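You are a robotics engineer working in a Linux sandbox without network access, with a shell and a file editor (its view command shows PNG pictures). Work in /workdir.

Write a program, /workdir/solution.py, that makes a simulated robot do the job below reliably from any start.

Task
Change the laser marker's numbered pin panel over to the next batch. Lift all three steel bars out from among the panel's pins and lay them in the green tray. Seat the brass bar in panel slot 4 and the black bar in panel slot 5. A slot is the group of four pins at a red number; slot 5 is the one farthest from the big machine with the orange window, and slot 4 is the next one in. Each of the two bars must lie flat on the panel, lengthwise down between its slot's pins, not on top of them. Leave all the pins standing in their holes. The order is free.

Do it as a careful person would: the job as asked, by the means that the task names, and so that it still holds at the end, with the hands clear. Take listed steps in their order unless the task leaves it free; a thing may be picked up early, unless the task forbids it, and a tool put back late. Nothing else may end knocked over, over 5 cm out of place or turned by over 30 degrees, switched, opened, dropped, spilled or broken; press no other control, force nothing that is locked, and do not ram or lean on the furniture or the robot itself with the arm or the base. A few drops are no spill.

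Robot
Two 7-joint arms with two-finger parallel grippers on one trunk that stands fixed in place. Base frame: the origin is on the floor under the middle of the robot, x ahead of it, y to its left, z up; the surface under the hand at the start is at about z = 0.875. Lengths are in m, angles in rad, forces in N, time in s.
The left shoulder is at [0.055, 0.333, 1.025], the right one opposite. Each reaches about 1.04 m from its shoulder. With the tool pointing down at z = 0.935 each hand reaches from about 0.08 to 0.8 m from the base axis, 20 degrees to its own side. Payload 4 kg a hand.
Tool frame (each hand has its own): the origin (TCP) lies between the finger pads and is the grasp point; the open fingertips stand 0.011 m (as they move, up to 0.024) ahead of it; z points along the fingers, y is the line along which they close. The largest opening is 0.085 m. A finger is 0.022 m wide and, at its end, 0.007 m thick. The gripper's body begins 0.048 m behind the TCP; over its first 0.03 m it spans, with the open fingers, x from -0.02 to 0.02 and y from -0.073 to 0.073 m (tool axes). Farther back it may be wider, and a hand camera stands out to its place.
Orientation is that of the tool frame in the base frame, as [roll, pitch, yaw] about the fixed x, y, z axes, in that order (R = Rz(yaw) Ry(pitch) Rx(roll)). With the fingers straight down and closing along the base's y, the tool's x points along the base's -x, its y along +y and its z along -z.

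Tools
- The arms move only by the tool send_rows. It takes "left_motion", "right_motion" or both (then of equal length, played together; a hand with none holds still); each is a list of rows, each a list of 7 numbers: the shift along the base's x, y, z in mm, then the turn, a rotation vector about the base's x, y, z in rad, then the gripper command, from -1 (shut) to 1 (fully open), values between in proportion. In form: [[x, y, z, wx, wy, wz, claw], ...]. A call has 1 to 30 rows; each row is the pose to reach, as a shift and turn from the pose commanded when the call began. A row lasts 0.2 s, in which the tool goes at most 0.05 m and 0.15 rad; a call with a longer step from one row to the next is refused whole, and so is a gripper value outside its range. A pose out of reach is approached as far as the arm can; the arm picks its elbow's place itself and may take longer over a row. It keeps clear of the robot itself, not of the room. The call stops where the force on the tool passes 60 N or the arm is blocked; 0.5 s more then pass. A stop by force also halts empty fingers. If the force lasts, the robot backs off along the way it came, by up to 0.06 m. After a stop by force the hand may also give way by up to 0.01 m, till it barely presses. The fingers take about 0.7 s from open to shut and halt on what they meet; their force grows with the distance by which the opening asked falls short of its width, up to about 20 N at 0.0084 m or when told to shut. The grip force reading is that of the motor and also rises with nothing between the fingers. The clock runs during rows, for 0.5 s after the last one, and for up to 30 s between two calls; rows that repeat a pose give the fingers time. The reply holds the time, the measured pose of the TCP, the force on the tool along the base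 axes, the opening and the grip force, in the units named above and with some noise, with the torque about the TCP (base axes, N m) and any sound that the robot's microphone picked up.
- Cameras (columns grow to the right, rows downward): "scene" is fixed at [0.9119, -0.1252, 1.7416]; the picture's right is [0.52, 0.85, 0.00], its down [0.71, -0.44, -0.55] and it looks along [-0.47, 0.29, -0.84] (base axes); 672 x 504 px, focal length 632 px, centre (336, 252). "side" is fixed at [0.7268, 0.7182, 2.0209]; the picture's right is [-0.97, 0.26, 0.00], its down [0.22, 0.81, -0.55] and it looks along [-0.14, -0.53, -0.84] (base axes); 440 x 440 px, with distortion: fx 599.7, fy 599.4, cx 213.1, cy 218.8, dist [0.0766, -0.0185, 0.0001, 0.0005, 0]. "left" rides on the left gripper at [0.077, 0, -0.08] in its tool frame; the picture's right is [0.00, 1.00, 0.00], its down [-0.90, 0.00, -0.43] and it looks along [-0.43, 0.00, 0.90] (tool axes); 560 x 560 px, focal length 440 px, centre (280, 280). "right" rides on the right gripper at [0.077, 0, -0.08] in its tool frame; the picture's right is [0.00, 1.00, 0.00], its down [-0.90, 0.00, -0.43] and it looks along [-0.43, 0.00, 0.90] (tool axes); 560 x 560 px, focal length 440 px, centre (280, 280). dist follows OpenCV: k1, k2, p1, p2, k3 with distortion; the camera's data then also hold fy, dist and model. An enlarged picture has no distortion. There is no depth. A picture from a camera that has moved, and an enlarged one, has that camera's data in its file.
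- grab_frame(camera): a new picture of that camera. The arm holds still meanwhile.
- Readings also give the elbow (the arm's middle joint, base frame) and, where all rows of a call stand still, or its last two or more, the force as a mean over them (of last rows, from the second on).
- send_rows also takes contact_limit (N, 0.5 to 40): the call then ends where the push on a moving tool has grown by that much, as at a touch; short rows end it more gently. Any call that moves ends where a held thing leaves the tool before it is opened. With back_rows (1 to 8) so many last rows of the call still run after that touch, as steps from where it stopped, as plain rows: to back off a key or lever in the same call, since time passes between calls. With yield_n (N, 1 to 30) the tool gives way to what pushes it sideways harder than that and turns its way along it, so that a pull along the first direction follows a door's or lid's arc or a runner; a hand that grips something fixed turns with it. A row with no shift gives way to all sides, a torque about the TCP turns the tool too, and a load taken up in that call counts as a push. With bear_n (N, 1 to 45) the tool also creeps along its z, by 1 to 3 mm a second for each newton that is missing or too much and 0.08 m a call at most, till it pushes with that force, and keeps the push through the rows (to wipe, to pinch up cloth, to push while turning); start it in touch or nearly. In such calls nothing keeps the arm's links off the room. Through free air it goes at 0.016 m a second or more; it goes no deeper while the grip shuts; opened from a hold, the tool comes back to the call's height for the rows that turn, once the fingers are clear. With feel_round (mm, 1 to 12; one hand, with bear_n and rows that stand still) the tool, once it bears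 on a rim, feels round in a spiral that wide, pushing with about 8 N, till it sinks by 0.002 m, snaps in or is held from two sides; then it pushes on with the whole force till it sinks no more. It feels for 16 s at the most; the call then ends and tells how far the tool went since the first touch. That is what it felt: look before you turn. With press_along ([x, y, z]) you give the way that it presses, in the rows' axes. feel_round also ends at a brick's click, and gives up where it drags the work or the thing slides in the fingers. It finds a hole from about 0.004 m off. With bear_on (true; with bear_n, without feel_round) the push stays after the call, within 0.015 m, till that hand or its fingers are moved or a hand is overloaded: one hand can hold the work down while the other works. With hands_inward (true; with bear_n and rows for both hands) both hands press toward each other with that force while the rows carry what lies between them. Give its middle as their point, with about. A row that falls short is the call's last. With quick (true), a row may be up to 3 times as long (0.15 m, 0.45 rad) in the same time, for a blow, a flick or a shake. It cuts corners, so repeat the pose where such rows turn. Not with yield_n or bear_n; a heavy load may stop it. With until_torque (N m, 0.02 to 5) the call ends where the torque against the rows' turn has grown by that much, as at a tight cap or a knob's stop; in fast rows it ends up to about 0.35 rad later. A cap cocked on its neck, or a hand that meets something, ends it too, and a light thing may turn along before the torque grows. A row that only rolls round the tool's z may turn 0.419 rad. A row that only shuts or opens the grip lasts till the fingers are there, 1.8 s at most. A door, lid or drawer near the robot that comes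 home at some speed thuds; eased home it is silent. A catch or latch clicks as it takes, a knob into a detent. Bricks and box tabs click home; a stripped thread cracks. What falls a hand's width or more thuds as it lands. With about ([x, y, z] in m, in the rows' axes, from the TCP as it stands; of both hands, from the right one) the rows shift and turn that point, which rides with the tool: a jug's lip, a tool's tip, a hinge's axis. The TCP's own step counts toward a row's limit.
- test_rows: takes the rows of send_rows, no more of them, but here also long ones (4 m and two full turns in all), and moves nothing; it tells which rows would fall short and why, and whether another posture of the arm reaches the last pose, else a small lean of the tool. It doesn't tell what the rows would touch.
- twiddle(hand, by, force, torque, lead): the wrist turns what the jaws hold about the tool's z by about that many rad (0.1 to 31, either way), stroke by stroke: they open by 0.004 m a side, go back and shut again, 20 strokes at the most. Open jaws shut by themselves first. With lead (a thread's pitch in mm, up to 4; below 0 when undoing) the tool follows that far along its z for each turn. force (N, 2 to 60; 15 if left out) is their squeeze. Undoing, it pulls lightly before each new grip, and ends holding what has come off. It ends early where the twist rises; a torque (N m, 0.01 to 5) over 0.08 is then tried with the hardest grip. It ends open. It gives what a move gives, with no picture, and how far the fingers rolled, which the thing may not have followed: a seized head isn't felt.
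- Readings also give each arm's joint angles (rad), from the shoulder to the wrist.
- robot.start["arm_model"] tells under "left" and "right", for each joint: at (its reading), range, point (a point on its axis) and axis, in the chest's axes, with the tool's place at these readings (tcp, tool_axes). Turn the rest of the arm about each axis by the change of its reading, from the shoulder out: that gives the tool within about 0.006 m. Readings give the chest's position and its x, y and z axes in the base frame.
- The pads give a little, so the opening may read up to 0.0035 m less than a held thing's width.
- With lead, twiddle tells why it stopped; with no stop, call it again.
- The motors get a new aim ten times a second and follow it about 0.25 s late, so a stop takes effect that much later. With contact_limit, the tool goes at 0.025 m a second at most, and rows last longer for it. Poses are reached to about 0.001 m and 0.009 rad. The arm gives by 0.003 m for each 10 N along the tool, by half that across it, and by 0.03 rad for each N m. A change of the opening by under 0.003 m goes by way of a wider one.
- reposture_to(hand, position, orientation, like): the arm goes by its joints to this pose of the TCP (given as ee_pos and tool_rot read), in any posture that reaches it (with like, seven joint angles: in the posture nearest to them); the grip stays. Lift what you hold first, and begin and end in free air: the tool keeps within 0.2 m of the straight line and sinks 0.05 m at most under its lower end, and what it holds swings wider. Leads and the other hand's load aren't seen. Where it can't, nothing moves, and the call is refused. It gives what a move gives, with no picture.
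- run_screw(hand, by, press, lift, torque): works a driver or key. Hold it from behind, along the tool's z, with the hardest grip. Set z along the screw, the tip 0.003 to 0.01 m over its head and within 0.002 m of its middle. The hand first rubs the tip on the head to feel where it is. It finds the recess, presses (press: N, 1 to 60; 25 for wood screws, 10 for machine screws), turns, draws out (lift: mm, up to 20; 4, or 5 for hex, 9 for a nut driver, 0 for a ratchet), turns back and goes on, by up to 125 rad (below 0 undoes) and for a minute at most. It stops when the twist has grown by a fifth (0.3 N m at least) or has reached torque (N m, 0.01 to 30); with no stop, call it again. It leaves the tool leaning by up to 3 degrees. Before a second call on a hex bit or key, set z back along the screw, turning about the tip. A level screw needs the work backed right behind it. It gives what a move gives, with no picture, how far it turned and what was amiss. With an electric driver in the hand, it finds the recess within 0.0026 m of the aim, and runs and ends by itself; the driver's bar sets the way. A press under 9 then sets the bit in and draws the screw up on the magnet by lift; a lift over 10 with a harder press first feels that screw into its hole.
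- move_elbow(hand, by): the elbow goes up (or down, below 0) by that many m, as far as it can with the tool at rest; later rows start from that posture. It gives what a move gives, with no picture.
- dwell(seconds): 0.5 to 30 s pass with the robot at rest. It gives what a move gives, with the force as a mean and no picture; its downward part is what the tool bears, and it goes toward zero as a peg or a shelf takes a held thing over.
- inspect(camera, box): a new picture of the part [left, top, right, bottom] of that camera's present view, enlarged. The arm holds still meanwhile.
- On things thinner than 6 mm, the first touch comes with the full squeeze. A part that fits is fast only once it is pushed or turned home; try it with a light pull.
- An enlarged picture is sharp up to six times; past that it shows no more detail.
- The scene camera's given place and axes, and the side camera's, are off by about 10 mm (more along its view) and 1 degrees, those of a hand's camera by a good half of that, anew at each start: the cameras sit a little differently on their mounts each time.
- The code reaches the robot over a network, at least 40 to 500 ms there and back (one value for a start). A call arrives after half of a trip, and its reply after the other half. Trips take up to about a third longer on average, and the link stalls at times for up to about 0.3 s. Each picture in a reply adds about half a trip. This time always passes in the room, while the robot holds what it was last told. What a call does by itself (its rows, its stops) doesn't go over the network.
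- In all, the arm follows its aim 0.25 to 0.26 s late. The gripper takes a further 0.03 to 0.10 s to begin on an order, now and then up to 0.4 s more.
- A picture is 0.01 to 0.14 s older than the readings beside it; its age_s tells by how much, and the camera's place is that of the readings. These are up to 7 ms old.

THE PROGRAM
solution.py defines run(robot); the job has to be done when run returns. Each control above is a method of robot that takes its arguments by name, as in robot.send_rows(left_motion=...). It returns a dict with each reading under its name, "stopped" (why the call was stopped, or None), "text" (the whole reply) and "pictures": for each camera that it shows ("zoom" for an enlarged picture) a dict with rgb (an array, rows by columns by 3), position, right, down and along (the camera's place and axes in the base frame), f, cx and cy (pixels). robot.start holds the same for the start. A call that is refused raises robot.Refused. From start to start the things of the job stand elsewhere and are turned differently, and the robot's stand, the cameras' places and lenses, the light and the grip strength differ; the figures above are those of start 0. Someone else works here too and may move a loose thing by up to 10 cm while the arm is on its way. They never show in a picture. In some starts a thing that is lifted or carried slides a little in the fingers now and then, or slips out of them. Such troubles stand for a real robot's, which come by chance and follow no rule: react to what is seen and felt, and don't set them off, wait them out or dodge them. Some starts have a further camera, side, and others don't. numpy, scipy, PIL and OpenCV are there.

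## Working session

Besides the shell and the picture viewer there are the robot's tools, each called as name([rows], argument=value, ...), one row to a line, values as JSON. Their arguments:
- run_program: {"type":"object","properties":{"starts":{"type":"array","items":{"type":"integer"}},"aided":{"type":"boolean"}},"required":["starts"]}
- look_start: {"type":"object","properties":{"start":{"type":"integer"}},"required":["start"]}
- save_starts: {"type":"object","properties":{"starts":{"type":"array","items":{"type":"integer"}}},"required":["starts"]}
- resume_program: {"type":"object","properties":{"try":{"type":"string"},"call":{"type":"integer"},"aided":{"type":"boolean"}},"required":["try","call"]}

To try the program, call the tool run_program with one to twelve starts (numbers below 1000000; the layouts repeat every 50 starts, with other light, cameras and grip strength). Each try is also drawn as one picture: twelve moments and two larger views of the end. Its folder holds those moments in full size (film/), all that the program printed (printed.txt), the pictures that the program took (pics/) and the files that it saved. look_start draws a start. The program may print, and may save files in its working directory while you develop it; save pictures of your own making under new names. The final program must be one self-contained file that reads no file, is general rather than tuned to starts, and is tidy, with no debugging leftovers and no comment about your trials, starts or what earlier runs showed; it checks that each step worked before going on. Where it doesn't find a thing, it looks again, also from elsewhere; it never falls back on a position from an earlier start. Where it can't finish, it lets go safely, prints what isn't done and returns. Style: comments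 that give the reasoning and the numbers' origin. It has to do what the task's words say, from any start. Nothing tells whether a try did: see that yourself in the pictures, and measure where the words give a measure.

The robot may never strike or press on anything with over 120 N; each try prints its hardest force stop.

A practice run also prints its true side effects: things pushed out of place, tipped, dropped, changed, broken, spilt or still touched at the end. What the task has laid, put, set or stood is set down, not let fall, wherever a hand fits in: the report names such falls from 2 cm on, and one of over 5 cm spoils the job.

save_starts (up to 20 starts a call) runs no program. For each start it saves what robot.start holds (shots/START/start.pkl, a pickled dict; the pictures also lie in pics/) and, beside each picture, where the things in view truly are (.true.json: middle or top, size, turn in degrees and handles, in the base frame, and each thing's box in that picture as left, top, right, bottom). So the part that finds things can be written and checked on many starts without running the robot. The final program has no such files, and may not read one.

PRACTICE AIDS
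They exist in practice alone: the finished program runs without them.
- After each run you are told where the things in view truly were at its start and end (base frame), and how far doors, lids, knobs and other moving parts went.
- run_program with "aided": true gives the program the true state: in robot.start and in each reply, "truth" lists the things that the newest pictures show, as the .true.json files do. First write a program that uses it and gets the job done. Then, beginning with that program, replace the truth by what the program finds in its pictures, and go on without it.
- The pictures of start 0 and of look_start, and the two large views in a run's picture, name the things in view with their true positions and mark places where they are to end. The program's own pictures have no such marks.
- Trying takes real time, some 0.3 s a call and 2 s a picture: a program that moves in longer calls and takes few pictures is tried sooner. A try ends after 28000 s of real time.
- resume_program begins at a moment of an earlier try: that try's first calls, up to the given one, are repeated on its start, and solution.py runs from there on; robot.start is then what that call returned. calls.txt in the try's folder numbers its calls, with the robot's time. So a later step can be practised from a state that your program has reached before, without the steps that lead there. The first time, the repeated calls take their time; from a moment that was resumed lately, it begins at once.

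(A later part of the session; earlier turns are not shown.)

View /workdir/m1.png

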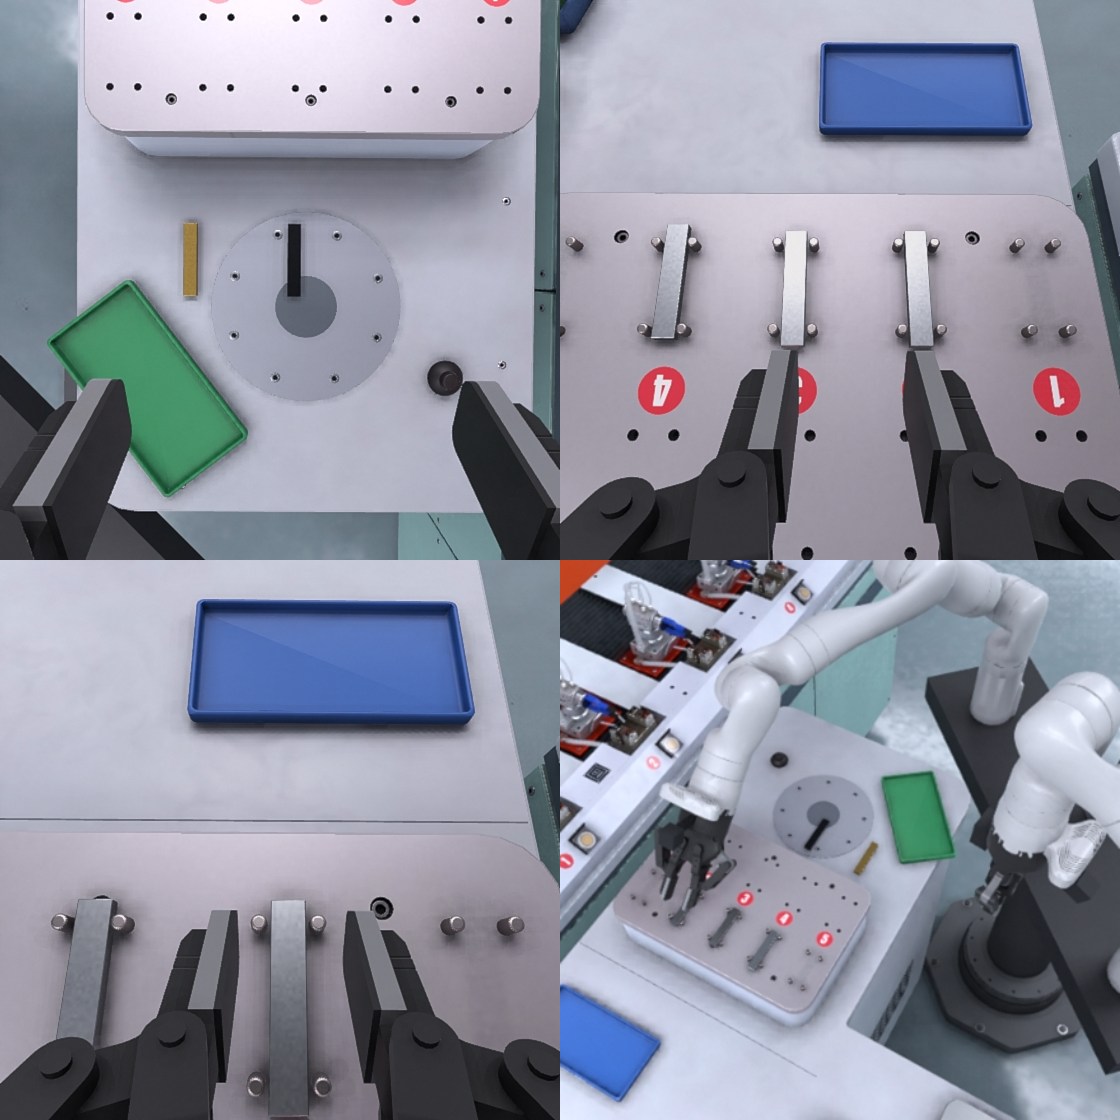

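```bash
cd /workdir; cat > dev/g.py <<'E'
import json,numpy as np
def cam(f):
    c=json.load(open(f)); return c
def back(c,u,v,z):
    d=np.array(c['along'])+np.array(c['right'])*(u-c['cx'])/c['f']+np.array(c['down'])*(v-c['cy'])/c['f']
    p=np.array(c['position']); return p+d*(z-p[2])/d[2]
def uv(p): return np.round([(p[0]+p[1])/2**.5,(p[1]-p[0])/2**.5],4)
E
python3 - <<'E'
import sys; sys.path.insert(0,'dev')
from g import *
c=cam('runs/003_start0/pics/019_right.json')
for n,u,v,z in [('edge',310,133,.962),('base',310,157,.875),('left',85,50,.962),('right',539,50,.962),('black',294,260,.883),('brass',190,260,.881),('disc',306,306,.877),('discL',211,306,.877),('knob',445,378,.88),('tableL',77,300,.875),('tableR',534,300,.875),('tableN',300,512,.875),('hole',110,87,.962),('hole',137,87,.962),('hole',110,16,.962),('hole',507,91,.962)]:
    print(n,uv(back(c,u,v,z)))
print(uv([.544,-.021]),uv([.474,.049]),uv([.636,.262]),uv([.687,.212]),uv([.788,.111]))
c=cam('runs/003_start0/pics/021_right.json')
for n,u,v,z in [('far',300,194,.962),('red4',101,390,.962),('red1',497,390,.962),('hole',73,435,.962),('pinR',457,244,.971)]:
    print(n,uv(back(c,u,v,z)))
E
cat > solution.py <<'E'
import numpy as np, pickle, time, os
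from scipy.spatial.transform import Rotation as Rot
def pose(r,h): return np.array(r[h+'_ee_pos']), Rot.from_euler('xyz',r[h+'_tool_rot']).as_matrix()
def tool(az,tilt):
    a=np.array([np.cos(az),np.sin(az),0]); up=np.array([0,0,1.])
    z=np.sin(tilt)*a-np.cos(tilt)*up; x=np.cos(tilt)*a+np.sin(tilt)*up
    return np.column_stack([x,np.cross(z,x),z])
def W(u,v,z): return np.array([(u-v)/2**.5,(u+v)/2**.5,z])
class A:
    def __init__(s,robot): s.r=robot; s.last=robot.start; s.g={'left':1,'right':1}; s.log=[]
    def move(s,h,p,R,g=None,step=.04,**k):
        p0,R0=pose(s.last,h)
        if g is not None: s.g[h]=g
        w=Rot.from_matrix(R@R0.T).as_rotvec(); d=np.array(p)-p0
        n=int(max(np.linalg.norm(d)/step,np.linalg.norm(w)/0.14))+1
        rows=[[*(d*1000*i/n),*(w*i/n),s.g[h]] for i in range(1,n+1)]
        rows=[[float(v) for v in r] for r in rows]
        s.last=s.r.send_rows(**{h+'_motion':rows},**k)
        p1,R1=pose(s.last,h)
        print('move',h,np.round(p,4),'err',np.round((p1-p)*1000,1),np.round(Rot.from_matrix(R1@R.T).as_rotvec(),4),s.last['stopped'],s.last[h+'_joint angles'],s.last[h+'_opening'],s.last[h+'_wrist_force'],[k+str(v) for k,v in s.last.items() if 'reach' in k])
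    def dwell(s,t=.5):
        s.last=s.r.dwell(seconds=t)
    def pic(s,c,box=None):
        r=s.r.grab_frame(camera=c) if box is None else s.r.inspect(camera=c,box=box)
        s.log.append((c,box,r,s.last)); return r
def run(robot):
    a=A(robot); D=np.radians
    def look(h,p,R):
        a.move(h,p,R); 
        for i in range(2):
            a.dwell(); print('   ',a.last[h+'_ee_pos'],a.last[h+'_tool_rot'])
        a.pic(h)
    a.move('left',[0.33,0.42,1.2],tool(D(260),0))
    a.move('left',[0.33,0.42,1.2],tool(D(-10),D(10)))
    a.move('right',[0.40,-0.1,1.2],tool(D(90),0))
    look('right',W(.5,-.40,1.15),tool(D(45),D(25)))
    look('right',W(.52,-.34,1.08),tool(D(45),D(45)))
    look('right',W(.50,-.36,1.08),tool(D(0),D(35)))
    look('right',W(.50,-.36,1.08),tool(D(90),D(35)))
    look('right',W(.48,-.38,1.08),tool(D(135),D(20)))
    look('right',W(.47,-.42,1.08),tool(D(45),D(10)))
    look('right',W(.58,-.25,1.06),tool(D(45),D(45)))
    a.move('right',[0.40,-0.25,1.2],tool(D(45),D(20)))
    look('left',W(.52,-.30,1.15),tool(D(45),D(25)))
    look('left',W(.52,-.32,1.08),tool(D(45),D(45)))
    look('left',W(.52,-.32,1.08),tool(D(0),D(30)))
    look('left',W(.52,-.32,1.08),tool(D(-45),D(25)))
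    look('left',W(.56,-.30,1.08),tool(D(-90),D(15)))
    a.move('left',W(.56,-.30,1.08),tool(D(-20),D(15)))
    look('left',W(.58,-.28,1.06),tool(D(45),D(20)))
    look('left',W(.62,-.2645,1.02),tool(D(45),D(20)))
    a.pic('left',[200,200,360,360])
    a.pic('scene'); a.pic('side')
    # touch the panel with the finger tips
    for tilt in (0,20,45):
        a.move('left',W(.545,-.30,1.02),tool(D(45),D(tilt)),g=-0.7)
        a.move('left',W(.545,-.30,0.995),tool(D(45),D(tilt)))
        a.move('left',W(.545,-.30,0.975),tool(D(45),D(tilt)),step=.002,contact_limit=3)
        print(a.last['text'])
        a.dwell(); print('   ',a.last['left_ee_pos'],a.last['left_tool_rot'],a.last['left_wrist_force'])
        a.move('left',W(.545,-.30,1.02),tool(D(45),D(tilt)))
    pickle.dump(a.log,open('log.pkl','wb'))
E
```

```text
edge [ 0.4623 -0.4113]
base [ 0.4668 -0.4173]
left [ 0.526  -0.2368]
right [ 0.5266 -0.5887]
black [ 0.3663 -0.4016]
brass [ 0.3662 -0.3015]
disc [ 0.3217 -0.4136]
discL [ 0.3216 -0.3211]
knob [ 0.2523 -0.5483]
tableL [ 0.3271 -0.1897]
tableR [ 0.3278 -0.6367]
tableN [ 0.1187 -0.4082]
hole [ 0.4976 -0.2561]
hole [ 0.4976 -0.2771]
hole [ 0.5522 -0.2563]
hole [ 0.495  -0.5641]
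[ 0.3698 -0.3995] [ 0.3698 -0.3005] [ 0.635  -0.2645] [ 0.6357 -0.3359] [ 0.6357 -0.4787]
far [ 0.6956 -0.449 ]
red4 [ 0.5739 -0.3383]
red1 [ 0.5735 -0.5542]
hole [ 0.5508 -0.3266]
pinR [ 0.6564 -0.5404]
```

run_program(starts=[0])

```text
start 0: the program ran to its end; ended at 101 s after 79 calls; force stops 0; side effects: none; picture: runs/004_start0/film.png
truly, at the start (base frame, m): steel bar middle [0.69, 0.215, 0.965], turned 135.0 degrees; done tray top [0.359, -0.011, 0.879], turned -97.0 degrees; brass bar middle [0.474, 0.049, 0.878], turned 135.0 degrees; panel slot 4 top [0.687, 0.212, 0.962], turned 135.0 degrees; black aluminium bar middle [0.544, -0.021, 0.88], turned 135.0 degrees; panel slot 5 top [0.636, 0.262, 0.962], turned 135.0 degrees; steel bar middle [0.737, 0.161, 0.965], turned 135.0 degrees; steel bar middle [0.788, 0.111, 0.965], turned 135.0 degrees; marked-parts tray middle [0.359, -0.011, 0.881], turned -97.0 degrees; locating pin middle [0.61, 0.251, 0.963], turned 135.0 degrees; locating pin middle [0.625, 0.236, 0.963], turned 135.0 degrees; locating pin middle [0.647, 0.288, 0.963], turned 135.0 degrees; locating pin middle [0.662, 0.273, 0.963], turned 135.0 degrees; locating pin middle [0.661, 0.201, 0.963], turned 135.0 degrees; locating pin middle [0.676, 0.186, 0.963], turned 135.0 degrees; locating pin middle [0.698, 0.238, 0.963], turned 135.0 degrees
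truly, at the end (base frame, m): steel bar middle [0.69, 0.215, 0.965], turned 135.0 degrees; done tray top [0.359, -0.011, 0.879], turned -97.0 degrees; brass bar middle [0.474, 0.049, 0.878], turned 135.0 degrees; panel slot 4 top [0.687, 0.212, 0.962], turned 135.0 degrees; black aluminium bar middle [0.544, -0.021, 0.88], turned 135.0 degrees; panel slot 5 top [0.636, 0.262, 0.962], turned 135.0 degrees; steel bar middle [0.737, 0.161, 0.965], turned 135.0 degrees; steel bar middle [0.788, 0.111, 0.965], turned 135.0 degrees; locating pin middle [0.625, 0.236, 0.963], turned 135.0 degrees; locating pin middle [0.661, 0.201, 0.963], turned 135.0 degrees; locating pin middle [0.61, 0.251, 0.963], turned 135.0 degrees; locating pin middle [0.676, 0.186, 0.963], turned 135.0 degrees; locating pin middle [0.662, 0.273, 0.963], turned 135.0 degrees; locating pin middle [0.698, 0.238, 0.963], turned 135.0 degrees; locating pin middle [0.647, 0.288, 0.963], turned 135.0 degrees; locating pin middle [0.713, 0.223, 0.963], turned 135.0 degrees
truly, parts that move: gauge plunger slides from 0 (shut) to 14 (open) mm: -0 at the start, -0 to -0 on the way, -0 at the end; gauge lever turns from 0 (shut) to 30 (open) degrees: -0 at the start, -0 to -0 on the way, -0 at the end; station three button flap turns from 0 (shut) to 115 (open) degrees: -0 at the start, -0 to -0 on the way, -0 at the end; station three start button slides from 0 (shut) to 4 (open) mm: -0 at the start, -0 to -0 on the way, -0 at the end
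-0.286, 0.918, 1.557, 0.087, 1.436, 0.421]
right_elbow: [0.0366, -0.4425, 1.4293]
left joints allow a turn about the tool's z of: [4.363, -2.618]
chest position: [0.0002, 0.0001, 1.0249]
chest axes: [[1.0, 0.0, 0.0], [0.0, 1.0, 0.0], [0.0, 0.0, 1.0]]
stopped in row 5 (left hand): the force on the tool changed by as much as was asked; the commanded pose now lies on the row's line, as far along as the tool got
    [0.5971, 0.1722, 0.9891] [-3.142, -0.347, 0.78] [0.3, 0.0, 0.3]
move left [0.5975 0.1732 1.02  ] err [ 0.4 -0.   0.4] [-0.0012  0.0017  0.0037] None [-2.121, -0.822, -1.833, 1.26, -0.574, 1.321, -0.665] 0.0134 [0.1, -1.0, -0.7] []
move left [0.5975 0.1732 1.02  ] err [-0.5  1.1 -1.2] [ 0.0067 -0.0012 -0.0024] None [-1.799, -1.012, -1.614, 1.501, -0.469, 0.962, -0.808] 0.0134 [0.7, -0.7, 0.5] []
move left [0.5975 0.1732 0.995 ] err [ 0.8 -0.  -0.6] [-0.0002  0.0018  0.0067] None [-1.808, -1.044, -1.641, 1.524, -0.497, 0.934, -0.822] 0.0134 [0.8, -0.1, 0.4] []
move left [0.5975 0.1732 0.975 ] err [-0.  -0.2 12.6] [-0.0019 -0.0027  0.0004] stopped in row 6 (left hand): the force on the tool changed by as much as was asked; the commanded pose now lies on the row's line, as far along as the tool got [-1.801, -1.051, -1.646, 1.546, -0.508, 0.906, -0.819] 0.0134 [-0.4, -0.8, 0.7] []
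time: 99.0
left_ee_pos: [0.5975, 0.173, 0.9876]
left_tool_rot: [3.137, -0.786, 0.789]
left_wrist_force: [-0.4, -0.8, 0.7]
left_wrist_torque: [0.01, 0.01, 0.0]
left_opening: 0.0134
left_gripper_force: 0.0
left_joint angles: [-1.801, -1.051, -1.646, 1.546, -0.508, 0.906, -0.819]
left_elbow: [0.1324, -0.0341, 1.2299]
right_ee_pos: [0.3991, -0.252, 1.1986]
right_tool_rot: [-3.142, -0.351, 0.785]
right_wrist_force: [-0.2, -0.6, -0.5]
right_wrist_torque: [-0.01, 0.02, 0.0]
right_opening: 0.0852
right_gripper_force: 0.1
right_joint angles: [1.3, -0.286, 0.918, 1.557, 0.087, 1.436, 0.421]
right_elbow: [0.0366, -0.4425, 1.4293]
left joints allow a turn about the tool's z of: [4.887, -2.618]
chest position: [0.0002, 0.0001, 1.0249]
chest axes: [[1.0, 0.0, 0.0], [0.0, 1.0, 0.0], [0.0, 0.0, 1.0]]
stopped in row 6 (left hand): the force on the tool changed by as much as was asked; the commanded pose now lies on the row's line, as far along as the tool got
    [0.5976, 0.1729, 0.9876] [3.137, -0.786, 0.789] [-0.4, 0.2, -0.1]
move left [0.5975 0.1732 1.02  ] err [-0.5  0.4 -1.8] [-0.0019 -0.0027  0.0004] None [-1.799, -1.012, -1.613, 1.503, -0.478, 0.965, -0.806] 0.0134 [-0.3, 0.4, -1.1] []
```

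```bash
cd /workdir; grep -E "^move|^    \[" runs/004_start0/printed.txt | cut -c1-60,60-230 | sed 's/stopped in row.*as the tool got/STOP/' | cut -c1-200; python3 - <<'E'
import cv2,numpy as np,pickle
L=pickle.load(open('runs/004_start0/log.pkl','rb'))
ims=[]
for c,b,r,l in L:
    p=list(r['pictures'].values())[0]
    ims.append(cv2.resize(p['rgb'][:,:,::-1],(400,400),interpolation=cv2.INTER_AREA))
print(len(ims), L[0][2].keys())
ims+=[ims[0]*0]*3
cv2.imwrite('m1.png',np.vstack([np.hstack(ims[i*5:i*5+5]) for i in range(3)]))
E
```

```text
move left [0.33 0.42 1.2 ] err [ 0.1  0.1 -0.1] [-0.0006 -0.0035  0.0003] None [-1.71, 0.326, -1.878, 1.395, 0.321, 1.833, 1.648] 0.0852 [-0.3, 0.4, 0.3] []
move left [0.33 0.42 1.2 ] err [ 0.4 -0.3  0.3] [-0.0005  0.0006  0.0004] None [-2.414, 0.251, -2.274, 1.506, 0.138, 1.632, 0.333] 0.0852 [0.4, -0.3, 0.5] []
move right [ 0.4 -0.1  1.2] err [-1.4 -0.1 -0.7] [ 0.002  -0.0016  0.0022] None [0.684, 0.246, 0.134, 1.082, -0.035, 1.813, 1.011] 0.0852 [-0.3, -0.3, -0.4] []
move right [0.6364 0.0707 1.15  ] err [ 0.2 -1.4 -0.1] [-0.0013  0.0034 -0.0047] None [0.648, 0.7, 0.272, 0.607, -0.307, 1.433, 0.284] 0.0852 [-0.8, -0.8, 0.3] []
    [0.6363, 0.0702, 1.1497] [3.142, -0.437, 0.783]
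    [0.6363, 0.0702, 1.1496] [3.142, -0.437, 0.783]
move right [0.6081 0.1273 1.08  ] err [-0.1  0.7  2.5] [-0.0013  0.0007 -0.0008] None [0.967, 0.511, 0.508, 1.401, -0.691, 0.583, 0.621] 0.0852 [-0.9, 0.0, -0.3] []
    [0.6082, 0.128, 1.0821] [3.14, -0.782, 0.785]
    [0.6082, 0.128, 1.0822] [3.14, -0.782, 0.785]
move right [0.6081 0.099  1.08  ] err [ 0.1 -0.5  0.5] [-0.0005 -0.0051  0.0017] None [1.33, 0.819, 1.166, 1.047, -0.482, 1.1, -0.454] 0.0852 [-0.3, 0.3, -0.4] []
    [0.6082, 0.0982, 1.08] [3.14, -0.616, 0.003]
    [0.6082, 0.0982, 1.0801] [3.14, -0.616, 0.003]
move right [0.6081 0.099  1.08  ] err [ 1.9  0.7 -1.9] [-0.0029  0.0038  0.0008] None [0.569, 0.775, 0.382, 0.801, -0.85, 1.433, 1.306] 0.0852 [1.1, 0.0, 0.6] []
    [0.6099, 0.0997, 1.0784] [-3.136, -0.609, 1.567]
    [0.6099, 0.0997, 1.0782] [-3.136, -0.609, 1.567]
move right [0.6081 0.0707 1.08  ] err [-0.9 13.4 -0.9] [ 0.1226  0.0452 -0.3835] None [0.447, 1.086, 0.398, 0.037, -0.901, 1.929, 1.342] 0.0852 [-0.3, 0.2, 0.1] ['right hand out of reach, approached a
    [0.6072, 0.0842, 1.079] [3.109, -0.476, 1.986]
    [0.6071, 0.0842, 1.079] [3.109, -0.476, 1.986]
move right [0.6293 0.0354 1.08  ] err [-1.1  0.2  0.3] [ 0.      0.0008 -0.0013] None [0.693, 0.89, 0.698, 0.431, -0.62, 1.738, 0.361] 0.0852 [0.0, 0.9, 0.7] []
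    [0.6288, 0.0354, 1.0803] [-3.141, -0.174, 0.785]
    [0.6288, 0.0354, 1.0804] [-3.141, -0.174, 0.785]
move right [0.5869 0.2333 1.06  ] err [ 0.3  2.  -1.3] [-0.0013  0.0007 -0.0018] None [1.22, 0.719, 0.775, 1.22, -0.834, 0.654, 0.492] 0.0852 [0.6, 0.3, 0.9] []
    [0.5874, 0.235, 1.0592] [-3.14, -0.785, 0.784]
    [0.5874, 0.235, 1.0591] [-3.14, -0.785, 0.784]
move right [ 0.4  -0.25  1.2 ] err [-1.  -1.9 -2.2] [ 0.0074 -0.0053 -0.0008] None [1.3, -0.295, 0.913, 1.566, 0.089, 1.426, 0.417] 0.0852 [0.5, 0.1, 0.3] []
move left [0.5798 0.1556 1.15  ] err [ 1.1 -0.5 -0.5] [-0.0011 -0.0035 -0.0029] None [-2.323, -0.517, -2.527, 0.993, 0.094, 1.497, -1.08] 0.0852 [-0.2, -0.4, -0.1] []
    [0.5806, 0.1556, 1.1495] [3.138, -0.438, 0.787]
    [0.5806, 0.1556, 1.1496] [3.138, -0.438, 0.787]
move left [0.594  0.1414 1.08  ] err [-0.6  0.4  0.9] [-0.0025  0.0009  0.0025] None [-2.032, -0.611, -2.389, 1.321, 0.38, 1.133, -1.419] 0.0852 [0.2, -0.4, 0.6] []
    [0.593, 0.1412, 1.0805] [3.141, -0.784, 0.786]
    [0.593, 0.1412, 1.0805] [3.141, -0.784, 0.786]
move left [0.594  0.1414 1.08  ] err [-0.1 -0.3  0.1] [ 0.0048  0.0016 -0.0022] None [-2.477, -0.305, -2.787, 1.531, 0.096, 0.833, -0.396] 0.0852 [-0.5, 0.3, -0.6] []
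    [0.5939, 0.1412, 1.0799] [-3.138, -0.522, -0.004]
    [0.5939, 0.1412, 1.0799] [-3.138, -0.522, -0.004]
move left [0.594  0.1414 1.08  ] err [0.2 0.9 0.4] [-0.0035  0.0011 -0.0001] None [-2.897, -0.349, -3.011, 1.414, -0.356, 1.054, 0.782] 0.0852 [-0.4, -0.1, 0.7] []
    [0.5943, 0.1422, 1.0804] [3.136, -0.438, -0.782]
    [0.5943, 0.1423, 1.0804] [3.136, -0.438, -0.782]
move left [0.6081 0.1838 1.08  ] err [-0.  -0.9  0.4] [-0.0012 -0.0054  0.0012] None [-2.871, -0.62, -2.714, 0.946, -0.506, 1.63, 1.628] 0.0852 [-1.2, 0.8, 0.6] []
    [0.6079, 0.1828, 1.0798] [-3.138, -0.264, -1.567]
    [0.6079, 0.1828, 1.0798] [-3.138, -0.264, -1.567]
move left [0.6081 0.1838 1.08  ] err [-0.2  1.4 -0.2] [-0.0016 -0.0028 -0.0031] None [-2.424, -0.557, -2.183, 1.222, -0.578, 1.346, 0.525] 0.0852 [0.2, -0.4, -0.3] []
move left [0.6081 0.2121 1.06  ] err [-0.3 -0.9  0.3] [-0.0011 -0.001  -0.0019] None [-2.203, -0.764, -1.831, 1.194, -0.541, 1.379, -0.604] 0.0852 [0.7, -0.6, 0.1] []
    [0.6076, 0.2109, 1.0603] [3.14, -0.349, 0.78]
    [0.6076, 0.2109, 1.0602] [3.14, -0.349, 0.78]
move left [0.6254 0.2514 1.02  ] err [-0.6  0.2  0.5] [-0.0018  0.0039  0.0021] None [-2.281, -0.799, -1.862, 1.274, -0.588, 1.274, -0.515] 0.0852 [-0.4, -0.2, -0.2] []
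    [0.6248, 0.2517, 1.0209] [-3.14, -0.349, 0.787]
    [0.6248, 0.2517, 1.0209] [-3.14, -0.349, 0.787]
move left [0.5975 0.1732 1.02  ] err [ 1.2  0.5 -0.6] [-0.001   0.0061  0.0016] None [-2.457, -0.815, -2.044, 1.023, -0.707, 1.653, -0.606] 0.0134 [0.7, 0.4, -0.4] []
move left [0.5975 0.1732 0.995 ] err [-0.4 -0.1  0. ] [-0.0011 -0.004  -0.0004] None [-2.426, -0.827, -2.035, 1.103, -0.721, 1.578, -0.576] 0.0134 [-0.9, -0.6, 0.7] []
move left [0.5975 0.1732 0.975 ] err [-0.2 -0.5 11.7] [-0.0004 -0.0004  0.0006] stopped in row 7 (left hand): the force on the tool changed by as much as was asked; the commanded pose now lies on the 
    [0.5972, 0.1725, 0.9867] [3.141, 0.0, 0.786] [-0.5, 0.3, -0.4]
move left [0.5975 0.1732 1.02  ] err [ 0.1 -0.   0.1] [ 0.0003 -0.0025  0.0006] None [-2.442, -0.815, -2.021, 1.035, -0.717, 1.648, -0.597] 0.0134 [-0.3, -0.1, -0.4] []
move left [0.5975 0.1732 1.02  ] err [0.4 0.6 1.1] [-0.0011  0.0019  0.0038] None [-2.121, -0.824, -1.826, 1.258, -0.579, 1.326, -0.66] 0.0134 [-0.1, 0.0, 0.1] []
move left [0.5975 0.1732 0.995 ] err [-0.  -1.4 -0.7] [-0.0017  0.0012 -0.0055] None [-2.112, -0.841, -1.855, 1.318, -0.588, 1.255, -0.653] 0.0134 [0.5, 0.1, 0.2] []
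move left [0.5975 0.1732 0.975 ] err [-0.5 -1.1 14.1] [-0.0017  0.0012 -0.0055] stopped in row 5 (left hand): the force on the tool changed by as much as was asked; the commanded pose now lies on the 
    [0.5971, 0.1722, 0.9891] [-3.142, -0.347, 0.78] [0.3, 0.0, 0.3]
move left [0.5975 0.1732 1.02  ] err [ 0.4 -0.   0.4] [-0.0012  0.0017  0.0037] None [-2.121, -0.822, -1.833, 1.26, -0.574, 1.321, -0.665] 0.0134 [0.1, -1.0, -0.7] []
move left [0.5975 0.1732 1.02  ] err [-0.5  1.1 -1.2] [ 0.0067 -0.0012 -0.0024] None [-1.799, -1.012, -1.614, 1.501, -0.469, 0.962, -0.808] 0.0134 [0.7, -0.7, 0.5] []
move left [0.5975 0.1732 0.995 ] err [ 0.8 -0.  -0.6] [-0.0002  0.0018  0.0067] None [-1.808, -1.044, -1.641, 1.524, -0.497, 0.934, -0.822] 0.0134 [0.8, -0.1, 0.4] []
move left [0.5975 0.1732 0.975 ] err [-0.  -0.2 12.6] [-0.0019 -0.0027  0.0004] stopped in row 6 (left hand): the force on the tool changed by as much as was asked; the commanded pose now lies on the 
    [0.5976, 0.1729, 0.9876] [3.137, -0.786, 0.789] [-0.4, 0.2, -0.1]
move left [0.5975 0.1732 1.02  ] err [-0.5  0.4 -1.8] [-0.0019 -0.0027  0.0004] None [-1.799, -1.012, -1.613, 1.503, -0.478, 0.965, -0.806] 0.0134 [-0.3, 0.4, -1.1] []
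17 dict_keys(['stopped', 'text', 'taken', 'pictures'])
```

View /workdir/m1.png

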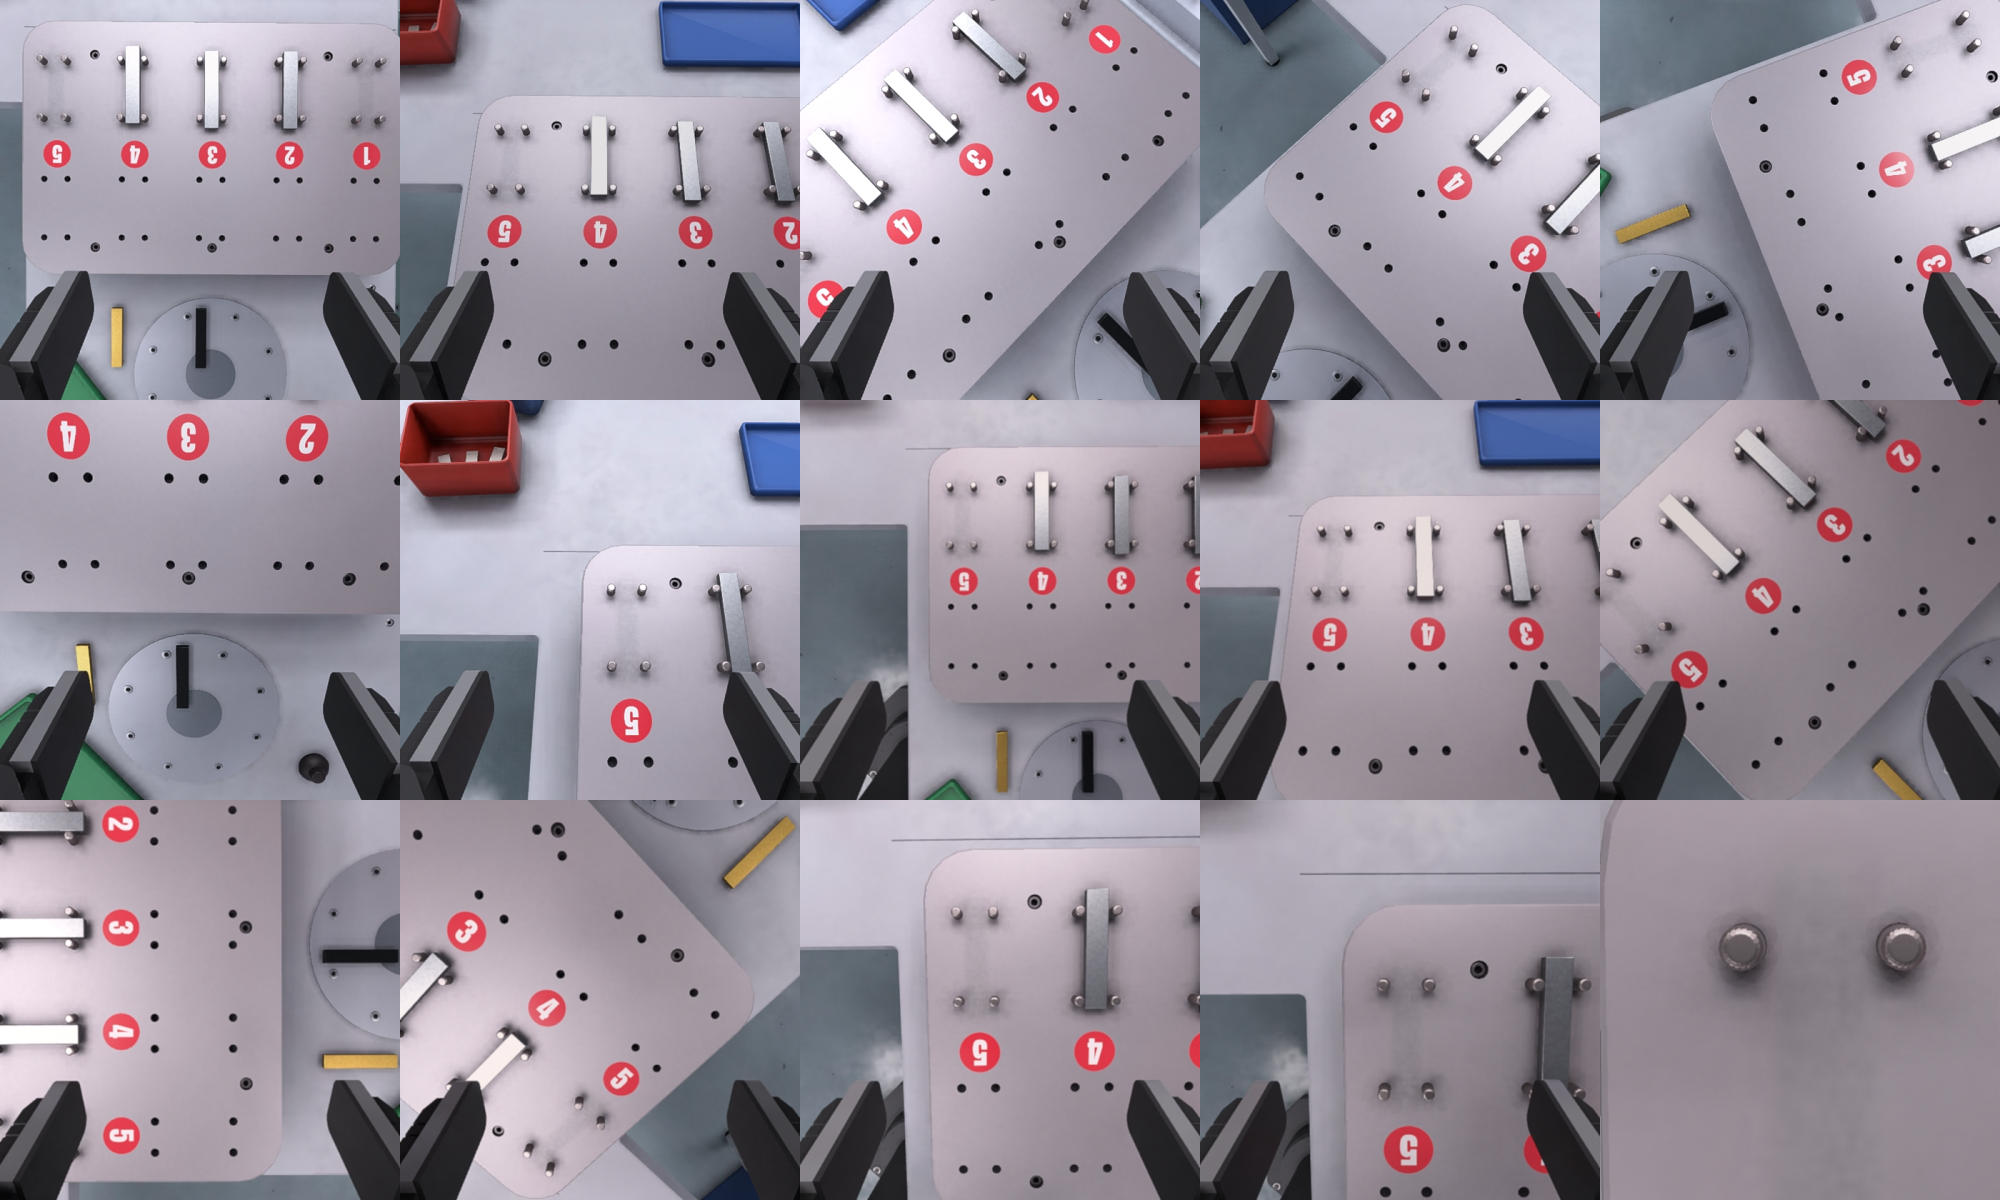

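```bash
cd /workdir; cat > dev/ba.py <<'E'
import numpy as np,cv2,pickle,sys
from scipy.optimize import least_squares
from scipy.spatial.transform import Rotation as Rot
def dark_spots(rgb):
    g=rgb.astype(np.float32).mean(2)
    bg=cv2.morphologyEx(cv2.GaussianBlur(g,(0,0),1.0),cv2.MORPH_CLOSE,cv2.getStructuringElement(cv2.MORPH_ELLIPSE,(31,31)))
    r=g/np.maximum(bg,1)
    n,lab,st,cen=cv2.connectedComponentsWithStats((r<0.55).astype(np.uint8))
    out=[]
    for i in range(1,n):
        x,y,w,h,a=st[i]
        if a<12 or a>500 or x<3 or y<3 or x+w>g.shape[1]-3 or y+h>g.shape[0]-3: continue
        if max(w,h)>1.6*min(w,h) or a<0.62*w*h: continue
        sl=np.s_[y-2:y+h+2,x-2:x+w+2]
        m=cv2.dilate((lab[sl]==i).astype(np.uint8),np.ones((3,3),np.uint8))
        wt=np.clip((0.8-r[sl])/0.4,0,1)*m
        yy,xx=np.mgrid[sl]
        out.append(((xx*wt).sum()/wt.sum()+.5,(yy*wt).sum()/wt.sum()+.5,wt.sum(),r[sl][lab[sl]==i].mean()))
    return np.array(out)
def red(rgb):
    f=rgb.astype(np.float32); e=(f[...,0]-(f[...,1]+f[...,2])/2)/(f[...,0]+10)
    m=(e>0.25).astype(np.uint8)
    cs,_=cv2.findContours(m,cv2.RETR_EXTERNAL,cv2.CHAIN_APPROX_NONE); out=[]
    for c in cs:
        if len(c)<40: continue
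        (x,y),(a,b),t=cv2.fitEllipse(c)
        A=cv2.contourArea(c)
        if abs(A/(np.pi*a*b/4)-1)<.03 and c.min()>1 and c.max()<558: out.append((x+.5,y+.5,np.pi*a*b/4,0))
    return np.array(out).reshape(-1,4)
def C(p): return np.array(p['position']),np.column_stack([p['right'],p['down'],p['along']])
def back(p,uv,z,x=np.zeros(6)):
    t,R=C(p); t=t+R@x[:3]; R=R@Rot.from_rotvec(x[3:]).as_matrix()
    d=R@np.array([(uv[0]-p['cx'])/p['f'],(uv[1]-p['cy'])/p['f'],1]); return t+d*(z-t[2])/d[2]
def proj(p,P,x):
    t,R=C(p); t=t+R@x[:3]; R=R@Rot.from_rotvec(x[3:]).as_matrix()
    q=(P-t)@R; return q[...,:2]/q[...,2:]*p['f']+[p['cx'],p['cy']]
M=np.array([[1,1,0],[-1,1,0],[0,0,2**.5]])/2**.5
if __name__=='__main__':
    L=pickle.load(open('runs/004_start0/log.pkl','rb'))
    obs=[];pts=[];kinds=[]
    for k,(c,b,r,l) in enumerate(L):
        if b is not None or c not in('left','right'): continue
        p=r['pictures'][c]
        for kind,S in (('h',dark_spots(p['rgb'])),('r',red(p['rgb']))):
          for s in S:
            P=back(p,s,.962); q=M@P
            if not(.475<q[0]<.69 and -.58<q[1]<-.24): continue
            if kind=='h' and q[0]>.565 and q[0]<.655: continue
            j=[i for i,Q in enumerate(pts) if np.linalg.norm(Q-P)<.0085 and kinds[i]==kind]
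            if j: j=min(j,key=lambda i:np.linalg.norm(pts[i]-P))
            else: pts.append(P); kinds.append(kind); j=len(pts)-1
            d=np.linalg.norm(P-p['position'])
            obs.append((k,c,p,j,s,2*np.sqrt(s[2]/np.pi)*d/p['f']))
    cnt=np.bincount([o[3] for o in obs])
    def res(x):
        P=x[12:].reshape(-1,3); r=[proj(p,P[j],x[:6] if c=='left' else x[6:12])-s[:2] for k,c,p,j,s,_ in obs]
        return np.concatenate([np.ravel(r),(P[:,2]-.962)*3])
    sol=least_squares(res,np.r_[np.zeros(12),np.ravel(pts)],loss='soft_l1',f_scale=.3,x_scale=.001)
    x=sol.x; print(np.round(x[:12]*1000,2)); r=res(x)[:2*len(obs)].reshape(-1,2)
    print('median res',np.median(np.linalg.norm(r,axis=1)))
    for k in sorted({o[0] for o in obs}): 
        rr=r[[o[0]==k for o in obs]]; print(k,len(rr),np.round(np.median(rr,0),2),np.round(np.median(np.linalg.norm(rr,axis=1)),2))
    P=x[12:].reshape(-1,3)@M.T
    for j in sorted(range(len(P)),key=lambda j:(round(P[j][0],2),P[j][1])):
        if cnt[j]>1: print(kinds[j],cnt[j],np.round(P[j]*1000,2),np.round(1000*np.median([o[5] for o in obs if o[3]==j]),2),np.round(np.median([o[4][3] for o in obs if o[3]==j]),2))
    np.save('dev/he0.npy',x[:12])
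E
python3 dev/ba.py
```

```text
[-1.4  -3.46  6.68  6.95 -4.68  7.71 -3.98 -2.65  1.67 -0.2   5.55 -4.03]
median res 0.24631063371117357
0 29 [ 0.06 -0.07] 0.13
1 20 [ 0.13 -0.06] 0.21
2 24 [-0.54  0.1 ] 0.56
3 19 [ 0.17 -0.31] 0.37
4 20 [-0.01  0.3 ] 0.34
5 18 [-0.06  0.03] 0.2
6 5 [0.41 0.13] 0.44
7 23 [-0.09  0.04] 0.18
8 17 [0.33 0.02] 0.37
9 25 [0.17 0.26] 0.32
10 22 [-0.03 -0.06] 0.1
11 20 [-0.   -0.14] 0.18
12 13 [-0.27 -0.11] 0.31
13 5 [-0.33 -0.05] 0.34
h 3 [ 489.73 -517.47  962.2 ] 9.52 0.27
h 10 [ 489.91 -408.99  961.51] 9.27 0.3
h 11 [ 490.25 -300.89  962.17] 8.97 0.32
h 2 [ 498.61 -560.92  962.42] 6.66 0.26
h 3 [ 498.66 -539.85  962.04] 6.52 0.25
h 5 [ 498.75 -489.97  961.34] 6.23 0.24
h 7 [ 498.85 -468.41  961.51] 6.44 0.24
h 10 [ 498.95 -418.21  961.45] 6.15 0.21
h 11 [ 499.   -396.77  961.31] 6.07 0.21
h 12 [ 499.17 -346.59  962.  ] 6.08 0.21
h 12 [ 499.21 -325.19  961.94] 6.05 0.2
h 9 [ 499.3  -275.13  961.99] 6.4 0.2
h 2 [ 499.28 -274.55  960.62] 6.11 0.2
h 7 [ 499.38 -253.7   962.11] 6.38 0.21
h 2 [ 499.31 -252.84  960.21] 6.28 0.21
h 2 [ 552.5  -561.06  962.42] 6.55 0.25
h 3 [ 552.72 -540.17  961.58] 6.34 0.23
h 6 [ 552.9  -489.96  961.56] 6.67 0.23
h 9 [ 552.95 -468.57  961.38] 6.47 0.21
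h 11 [ 553.07 -418.31  961.43] 6.26 0.18
h 12 [ 553.03 -396.8   961.99] 6.16 0.18
h 12 [ 553.14 -346.72  961.93] 5.88 0.17
h 14 [ 553.19 -325.33  961.97] 5.94 0.18
h 10 [ 553.3  -275.22  962.01] 6.11 0.19
h 2 [ 553.62 -274.63  960.44] 5.96 0.19
h 10 [ 553.35 -253.81  962.  ] 6.33 0.2
h 2 [ 553.52 -253.6   961.57] 6.12 0.2
r 2 [ 575.51 -551.84  962.24] 28.68 0.0
r 5 [ 575.94 -480.56  961.66] 29.67 0.0
r 10 [ 576.03 -408.87  961.67] 27.66 0.0
r 11 [ 576.1  -337.25  961.95] 26.17 0.0
r 2 [ 576.3  -265.82  962.33] 27.89 0.0
r 10 [ 576.25 -265.72  961.94] 27.04 0.0
h 3 [ 658.92 -276.17  965.18] 6.76 0.36
h 2 [ 658.96 -255.06  965.29] 6.96 0.37
h 10 [ 667.73 -300.33  960.3 ] 5.14 0.23
```

```bash
cd /workdir; python3 - <<'E'
import pickle
for s in range(30):
    d=pickle.load(open(f'shots/{s}/start.pkl','rb'))
    if s%3==2 or s in (17,25): print(s,d['left_joint angles'],d['right_joint angles'])
E
cat > solution.py <<'E'
import numpy as np, pickle
from scipy.spatial.transform import Rotation as Rot
D=np.radians
UP=np.array([0,0,1.])
CORNER=np.array([-.011,0,.0247])
def hd(az): return np.array([np.cos(az),np.sin(az),0])
def tool(az,tilt):
    a=hd(az); z=np.sin(tilt)*a-np.cos(tilt)*UP; x=np.cos(tilt)*a+np.sin(tilt)*UP
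    return np.column_stack([x,np.cross(z,x),z])
class Arm:
    def __init__(s,robot,h):
        s.r=robot; s.h=h; s.g=1.; s.log=[]; s.truth=[]; s.az=np.pi; s.read(robot.start)
    def read(s,r):
        s.last=r; s.tcp=np.array(r[s.h+'_ee_pos']); s.R=Rot.from_euler('xyz',r[s.h+'_tool_rot']).as_matrix()
        s.p=s.tcp+s.R@CORNER; s.opening=r[s.h+'_opening']
        y=s.R[:,1]; az=np.arctan2(y[1],y[0])+np.pi/2
        s.az+=(az-s.az+np.pi)%(2*np.pi)-np.pi; s.tilt=np.arctan2(s.R[:,2]@hd(s.az),-s.R[2,2])
        s.truth=r.get('truth',s.truth)
    def move(s,*pts,g=None,step=.04,hold=0,tag='',**k):
        if g is not None: s.g=g
        cur=np.r_[s.p,s.az,s.tilt]; path=[]
        for q in pts:
            q=np.r_[q[0],q[1],q[2]]; d=q-cur
            n=int(max((np.linalg.norm(d[:3])+.03*np.hypot(d[3],d[4]))/step,np.hypot(d[3],d[4])/.13))+1
            path+=[cur+d*i/n for i in range(1,n+1)]; cur=q
        path+=[cur]*hold
        for i in range(0,len(path),20):
            rows=[]
            for q in path[i:i+20]:
                R=tool(q[3],q[4]); rows.append([float(v) for v in np.r_[(q[:3]-R@CORNER-s.tcp)*1000,Rot.from_matrix(R@s.R.T).as_rotvec(),s.g]])
            s.read(s.r.send_rows(**{s.h+'_motion':rows},**k))
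            if s.last['stopped']: break
        e=s.p-cur[:3]; a=hd(s.az)
        print(f"{s.last['time']:6.1f} {tag:8s} z={s.p[2]:.4f} err a/c/z {e@a*1000:.1f} {np.cross(a,e)[2]*1000:.1f} {e[2]*1000:.1f} rot {np.degrees(s.az-cur[3]):.2f} {np.degrees(s.tilt-cur[4]):.2f} roll {np.degrees(s.R[2,1]):.2f} op {s.opening:.4f} gf {s.last[s.h+'_gripper_force']} F {s.last[s.h+'_wrist_force']} j {np.round(s.last[s.h+'_joint angles'],1).tolist()}",(s.last['stopped'] or '')[:90],[k+str(v) for k,v in s.last.items() if 'reach' in k or 'sound' in k or 'hear' in k])
    def settle(s,p,az,tilt,n=3,tag='settle'):
        for i in range(n):
            if np.linalg.norm(s.p-p)<.0004: break
            s.move((p,az,tilt),hold=1,tag=tag)
    def grip(s,g):
        s.g=g; s.read(s.r.send_rows(**{s.h+'_motion':[[0,0,0,0,0,0,g]]*2}))
        print(f"{s.last['time']:6.1f} grip {g} op {s.opening} gf {s.last[s.h+'_gripper_force']} F {s.last[s.h+'_wrist_force']}",s.last['stopped'])
    def pic(s,tag,c=None,box=None):
        c=c or s.h
        r=s.r.grab_frame(camera=c) if box is None else s.r.inspect(camera=c,box=box)
        s.truth=r.get('truth',s.truth)
        s.log.append(dict(tag=tag,pic=list(r['pictures'].values())[0],truth=s.truth,tcp=s.tcp,R=s.R,opening=s.opening))
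    def near(s,name,p):
        t=[t for t in s.truth if t['name']==name]
        return min(t,key=lambda t:np.linalg.norm(np.array(t.get('centre',t.get('top')))[:2]-p[:2])) if t else None
    def inhand(s,name):
        t=s.near(name,s.p)
        if t:
            e=np.array(t['centre'])-s.p; a=hd(s.az)
            print(f"       bar a/c/z {e@a*1000:.1f} {np.cross(a,e)[2]*1000:.1f} {e[2]*1000:.1f} yaw {(t['yaw']+90-np.degrees(s.az)+90)%180-90:.1f} tilt {t['tilt']}",t['centre'])
def run(robot):
    a=Arm(robot,'right')
    try: job(robot,a)
    finally: pickle.dump(a.log,open('log.pkl','wb'))
def job(robot,a):
    l=Arm(robot,'left')
    sh=np.array([.06,.33]); b0=np.arctan2(*(l.p[:2]-sh)[::-1]); b1=D(55)
    l.move((np.r_[sh+.32*hd(b1)[:2],1.22],l.az+b1-b0,0),tag='park')
    a.read(l.last)
    T={t['name']:t for t in a.truth}
    s4=np.array(T['panel slot 4']['top']); s5=np.array(T['panel slot 5']['top']); U=hd(D(45)); V=hd(D(135)); az0=D(45)
    s4=(s4+s5-.07155*V)/2; slot=lambda n:s4+(n-4)*.07155*V
    def view(tag,c,d,az,tilt):
        R=tool(az,tilt); cam=c-R@np.array([-.43,0,.9028])*d
        a.move((cam+R@(CORNER-[.077,0,-.08]),az,tilt),hold=1,tag=tag); a.pic(tag)
    a.move((np.array([.42,-.08,1.2]),D(60),D(20)))
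    view('wide',np.array([.65,.1,.96]),.45,D(35),D(45))
    c=slot(3)-.09*U
    view('cal',c,.30,az0,D(40))
    view('cal',c,.22,az0+D(50),D(45))
    view('cal',c,.22,az0-D(55),D(40))
    view('cal',slot(4.5)-.06*U,.19,az0,D(45))
    view('table',slot(3)-.32*U-.087*UP,.38,az0,D(25.5))
    Z=.992
    def pick(name,p,az,tilt,surf):
        p=np.r_[p[:2],surf]
        a.move((np.r_[a.p[:2],max(Z,a.p[2])],a.az,a.tilt),(np.r_[p[:2]-.03*hd(az)[:2],max(Z,surf+.07)],az,tilt),g=-.35,hold=1,tag='over')
        a.pic('over')
        t=a.near(name,p)
        if np.linalg.norm(np.array(t['centre'][:2])-p[:2])>.006:
            print('MOVED',t); p[:2]=t['centre'][:2]; az+=(D(t['yaw']+90)-az+np.pi/2)%np.pi-np.pi/2
        a.move((np.r_[p[:2],a.p[2]],az,tilt),(p+.016*UP,az,tilt),hold=1,tag='hover'); a.settle(p+.016*UP,az,tilt)
        a.pic('hover'); a.inhand(name)
        a.move((p-.004*UP,az,tilt),step=.002,contact_limit=3,tag='touch')
        a.move((np.r_[p[:2],a.p[2]+.001],az,tilt),hold=1,tag='backoff')
        a.grip(-1); a.inhand(name); a.pic('gripped')
        a.move((a.p+.015*UP,az,tilt),step=.003,tag='lift'); a.inhand(name)
        a.move((np.r_[a.p[:2],Z],az,tilt),tag='lift2'); a.inhand(name)
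        return az
    tray=T.get('done tray')
    for i,n in enumerate((4,3,2)):
        tilt=D(48)
        pick('steel bar',slot(n),az0,tilt,.962)
        tray=a.near('done tray',a.p) or tray
        def spot():
            ty=D(tray['yaw']); az=az0+(ty+np.pi/2-az0+np.pi/2)%np.pi-np.pi/2
            return np.array(tray['top'])+hd(ty)*(i-1)*.045,az
        p,az=spot()
        a.move((np.r_[p[:2],Z],az,tilt),tag='carry'); a.pic('tray'); a.inhand('steel bar')
        tray=a.near('done tray',a.p) or tray; p2,az=spot()
        if np.linalg.norm(p2-p)>.005: print('TRAY MOVED',tray)
        p=p2
        if a.opening<.005: print('LOST'); a.pic('lost','scene'); continue
        a.move((np.r_[p[:2],Z],az,tilt),(p+.018*UP,az,tilt),tag='down'); a.inhand('steel bar')
        a.move((p-.005*UP,az,tilt),step=.002,contact_limit=3,tag='touch'); a.inhand('steel bar')
        a.grip(-.45); a.inhand('steel bar')
        a.move((np.r_[a.p[:2],Z],az,tilt),tag='up')
    for name,n in (('brass bar',4),('black aluminium bar',5)):
        t=T[name]; az=az0+(D(t['yaw']+90)-az0+np.pi/2)%np.pi-np.pi/2; tilt=D(46)
        pick(name,np.array(t['centre']),az,tilt,t['foot_top_z'][0])
        p=slot(n)
        a.move((np.r_[p[:2],Z],az0,tilt),(p+.014*UP,az0,tilt),hold=1,tag='carry'); a.settle(p+.013*UP,az0,tilt); a.pic('inhand'); a.inhand(name)
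        if a.opening<.005: print('LOST'); a.pic('lost','scene'); continue
        a.move((p+.006*UP,az0,tilt),step=.0015,contact_limit=2.5,tag='enter'); a.inhand(name)
        a.move((p-.004*UP,az0,tilt),step=.002,contact_limit=3,tag='touch'); a.inhand(name)
        a.grip(-.45); a.inhand(name)
        a.move((np.r_[a.p[:2],Z],az0,tilt),tag='up'); a.pic('placed')
    view('final',slot(3)-.03*U,.30,az0,D(45))
    view('finaltray',np.array(tray['top']),.3,az0,D(25.5))
E
```

```text
2 [-0.677, 0.101, 0.26, 1.232, -0.028, 1.81, -2.211] [0.649, 0.19, -0.028, 1.306, 0.005, 1.648, 2.464]
5 [0.52, 0.059, -0.024, 1.251, 0.002, 1.833, 2.599] [0.621, 0.199, -0.068, 1.216, 0.014, 1.726, 2.456]
8 [1.768, -0.328, 1.189, 1.504, 0.309, 1.752, 2.601] [0.702, 0.244, -0.021, 1.234, 0.005, 1.662, 2.421]
11 [0.464, -0.003, -0.035, 1.408, 0.0, 1.737, 2.642] [0.545, 0.129, -0.084, 1.279, 0.01, 1.733, 2.517]
14 [-0.117, 0.253, -0.696, 1.285, 0.161, 1.66, 2.592] [0.634, 0.164, -0.012, 1.243, 0.002, 1.735, 2.496]
17 [0.166, 0.023, -0.026, 1.388, 0.0, 1.731, 2.95] [0.501, 0.424, -0.18, 0.983, 0.073, 1.738, 2.491]
20 [-0.845, 0.398, -1.649, 1.33, 0.41, 1.82, 2.438] [0.565, 0.134, -0.065, 1.278, 0.009, 1.73, 2.513]
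23 [-0.667, 0.082, 0.284, 1.435, -0.023, 1.628, -2.192] [0.686, 0.206, 0.0, 1.285, 0.0, 1.651, 2.456]
25 [-0.703, 0.096, 0.154, 1.276, -0.016, 1.77, -2.288] [0.635, 0.14, 0.005, 1.367, -0.002, 1.635, 2.513]
26 [1.511, -0.19, 0.848, 1.363, 0.15, 1.902, 2.519] [0.641, 0.227, -0.082, 1.26, 0.017, 1.656, 2.424]
29 [0.899, -0.07, 0.716, 1.478, 0.045, 1.716, 2.965] [0.642, 0.222, -0.073, 1.265, 0.016, 1.655, 2.429]
```

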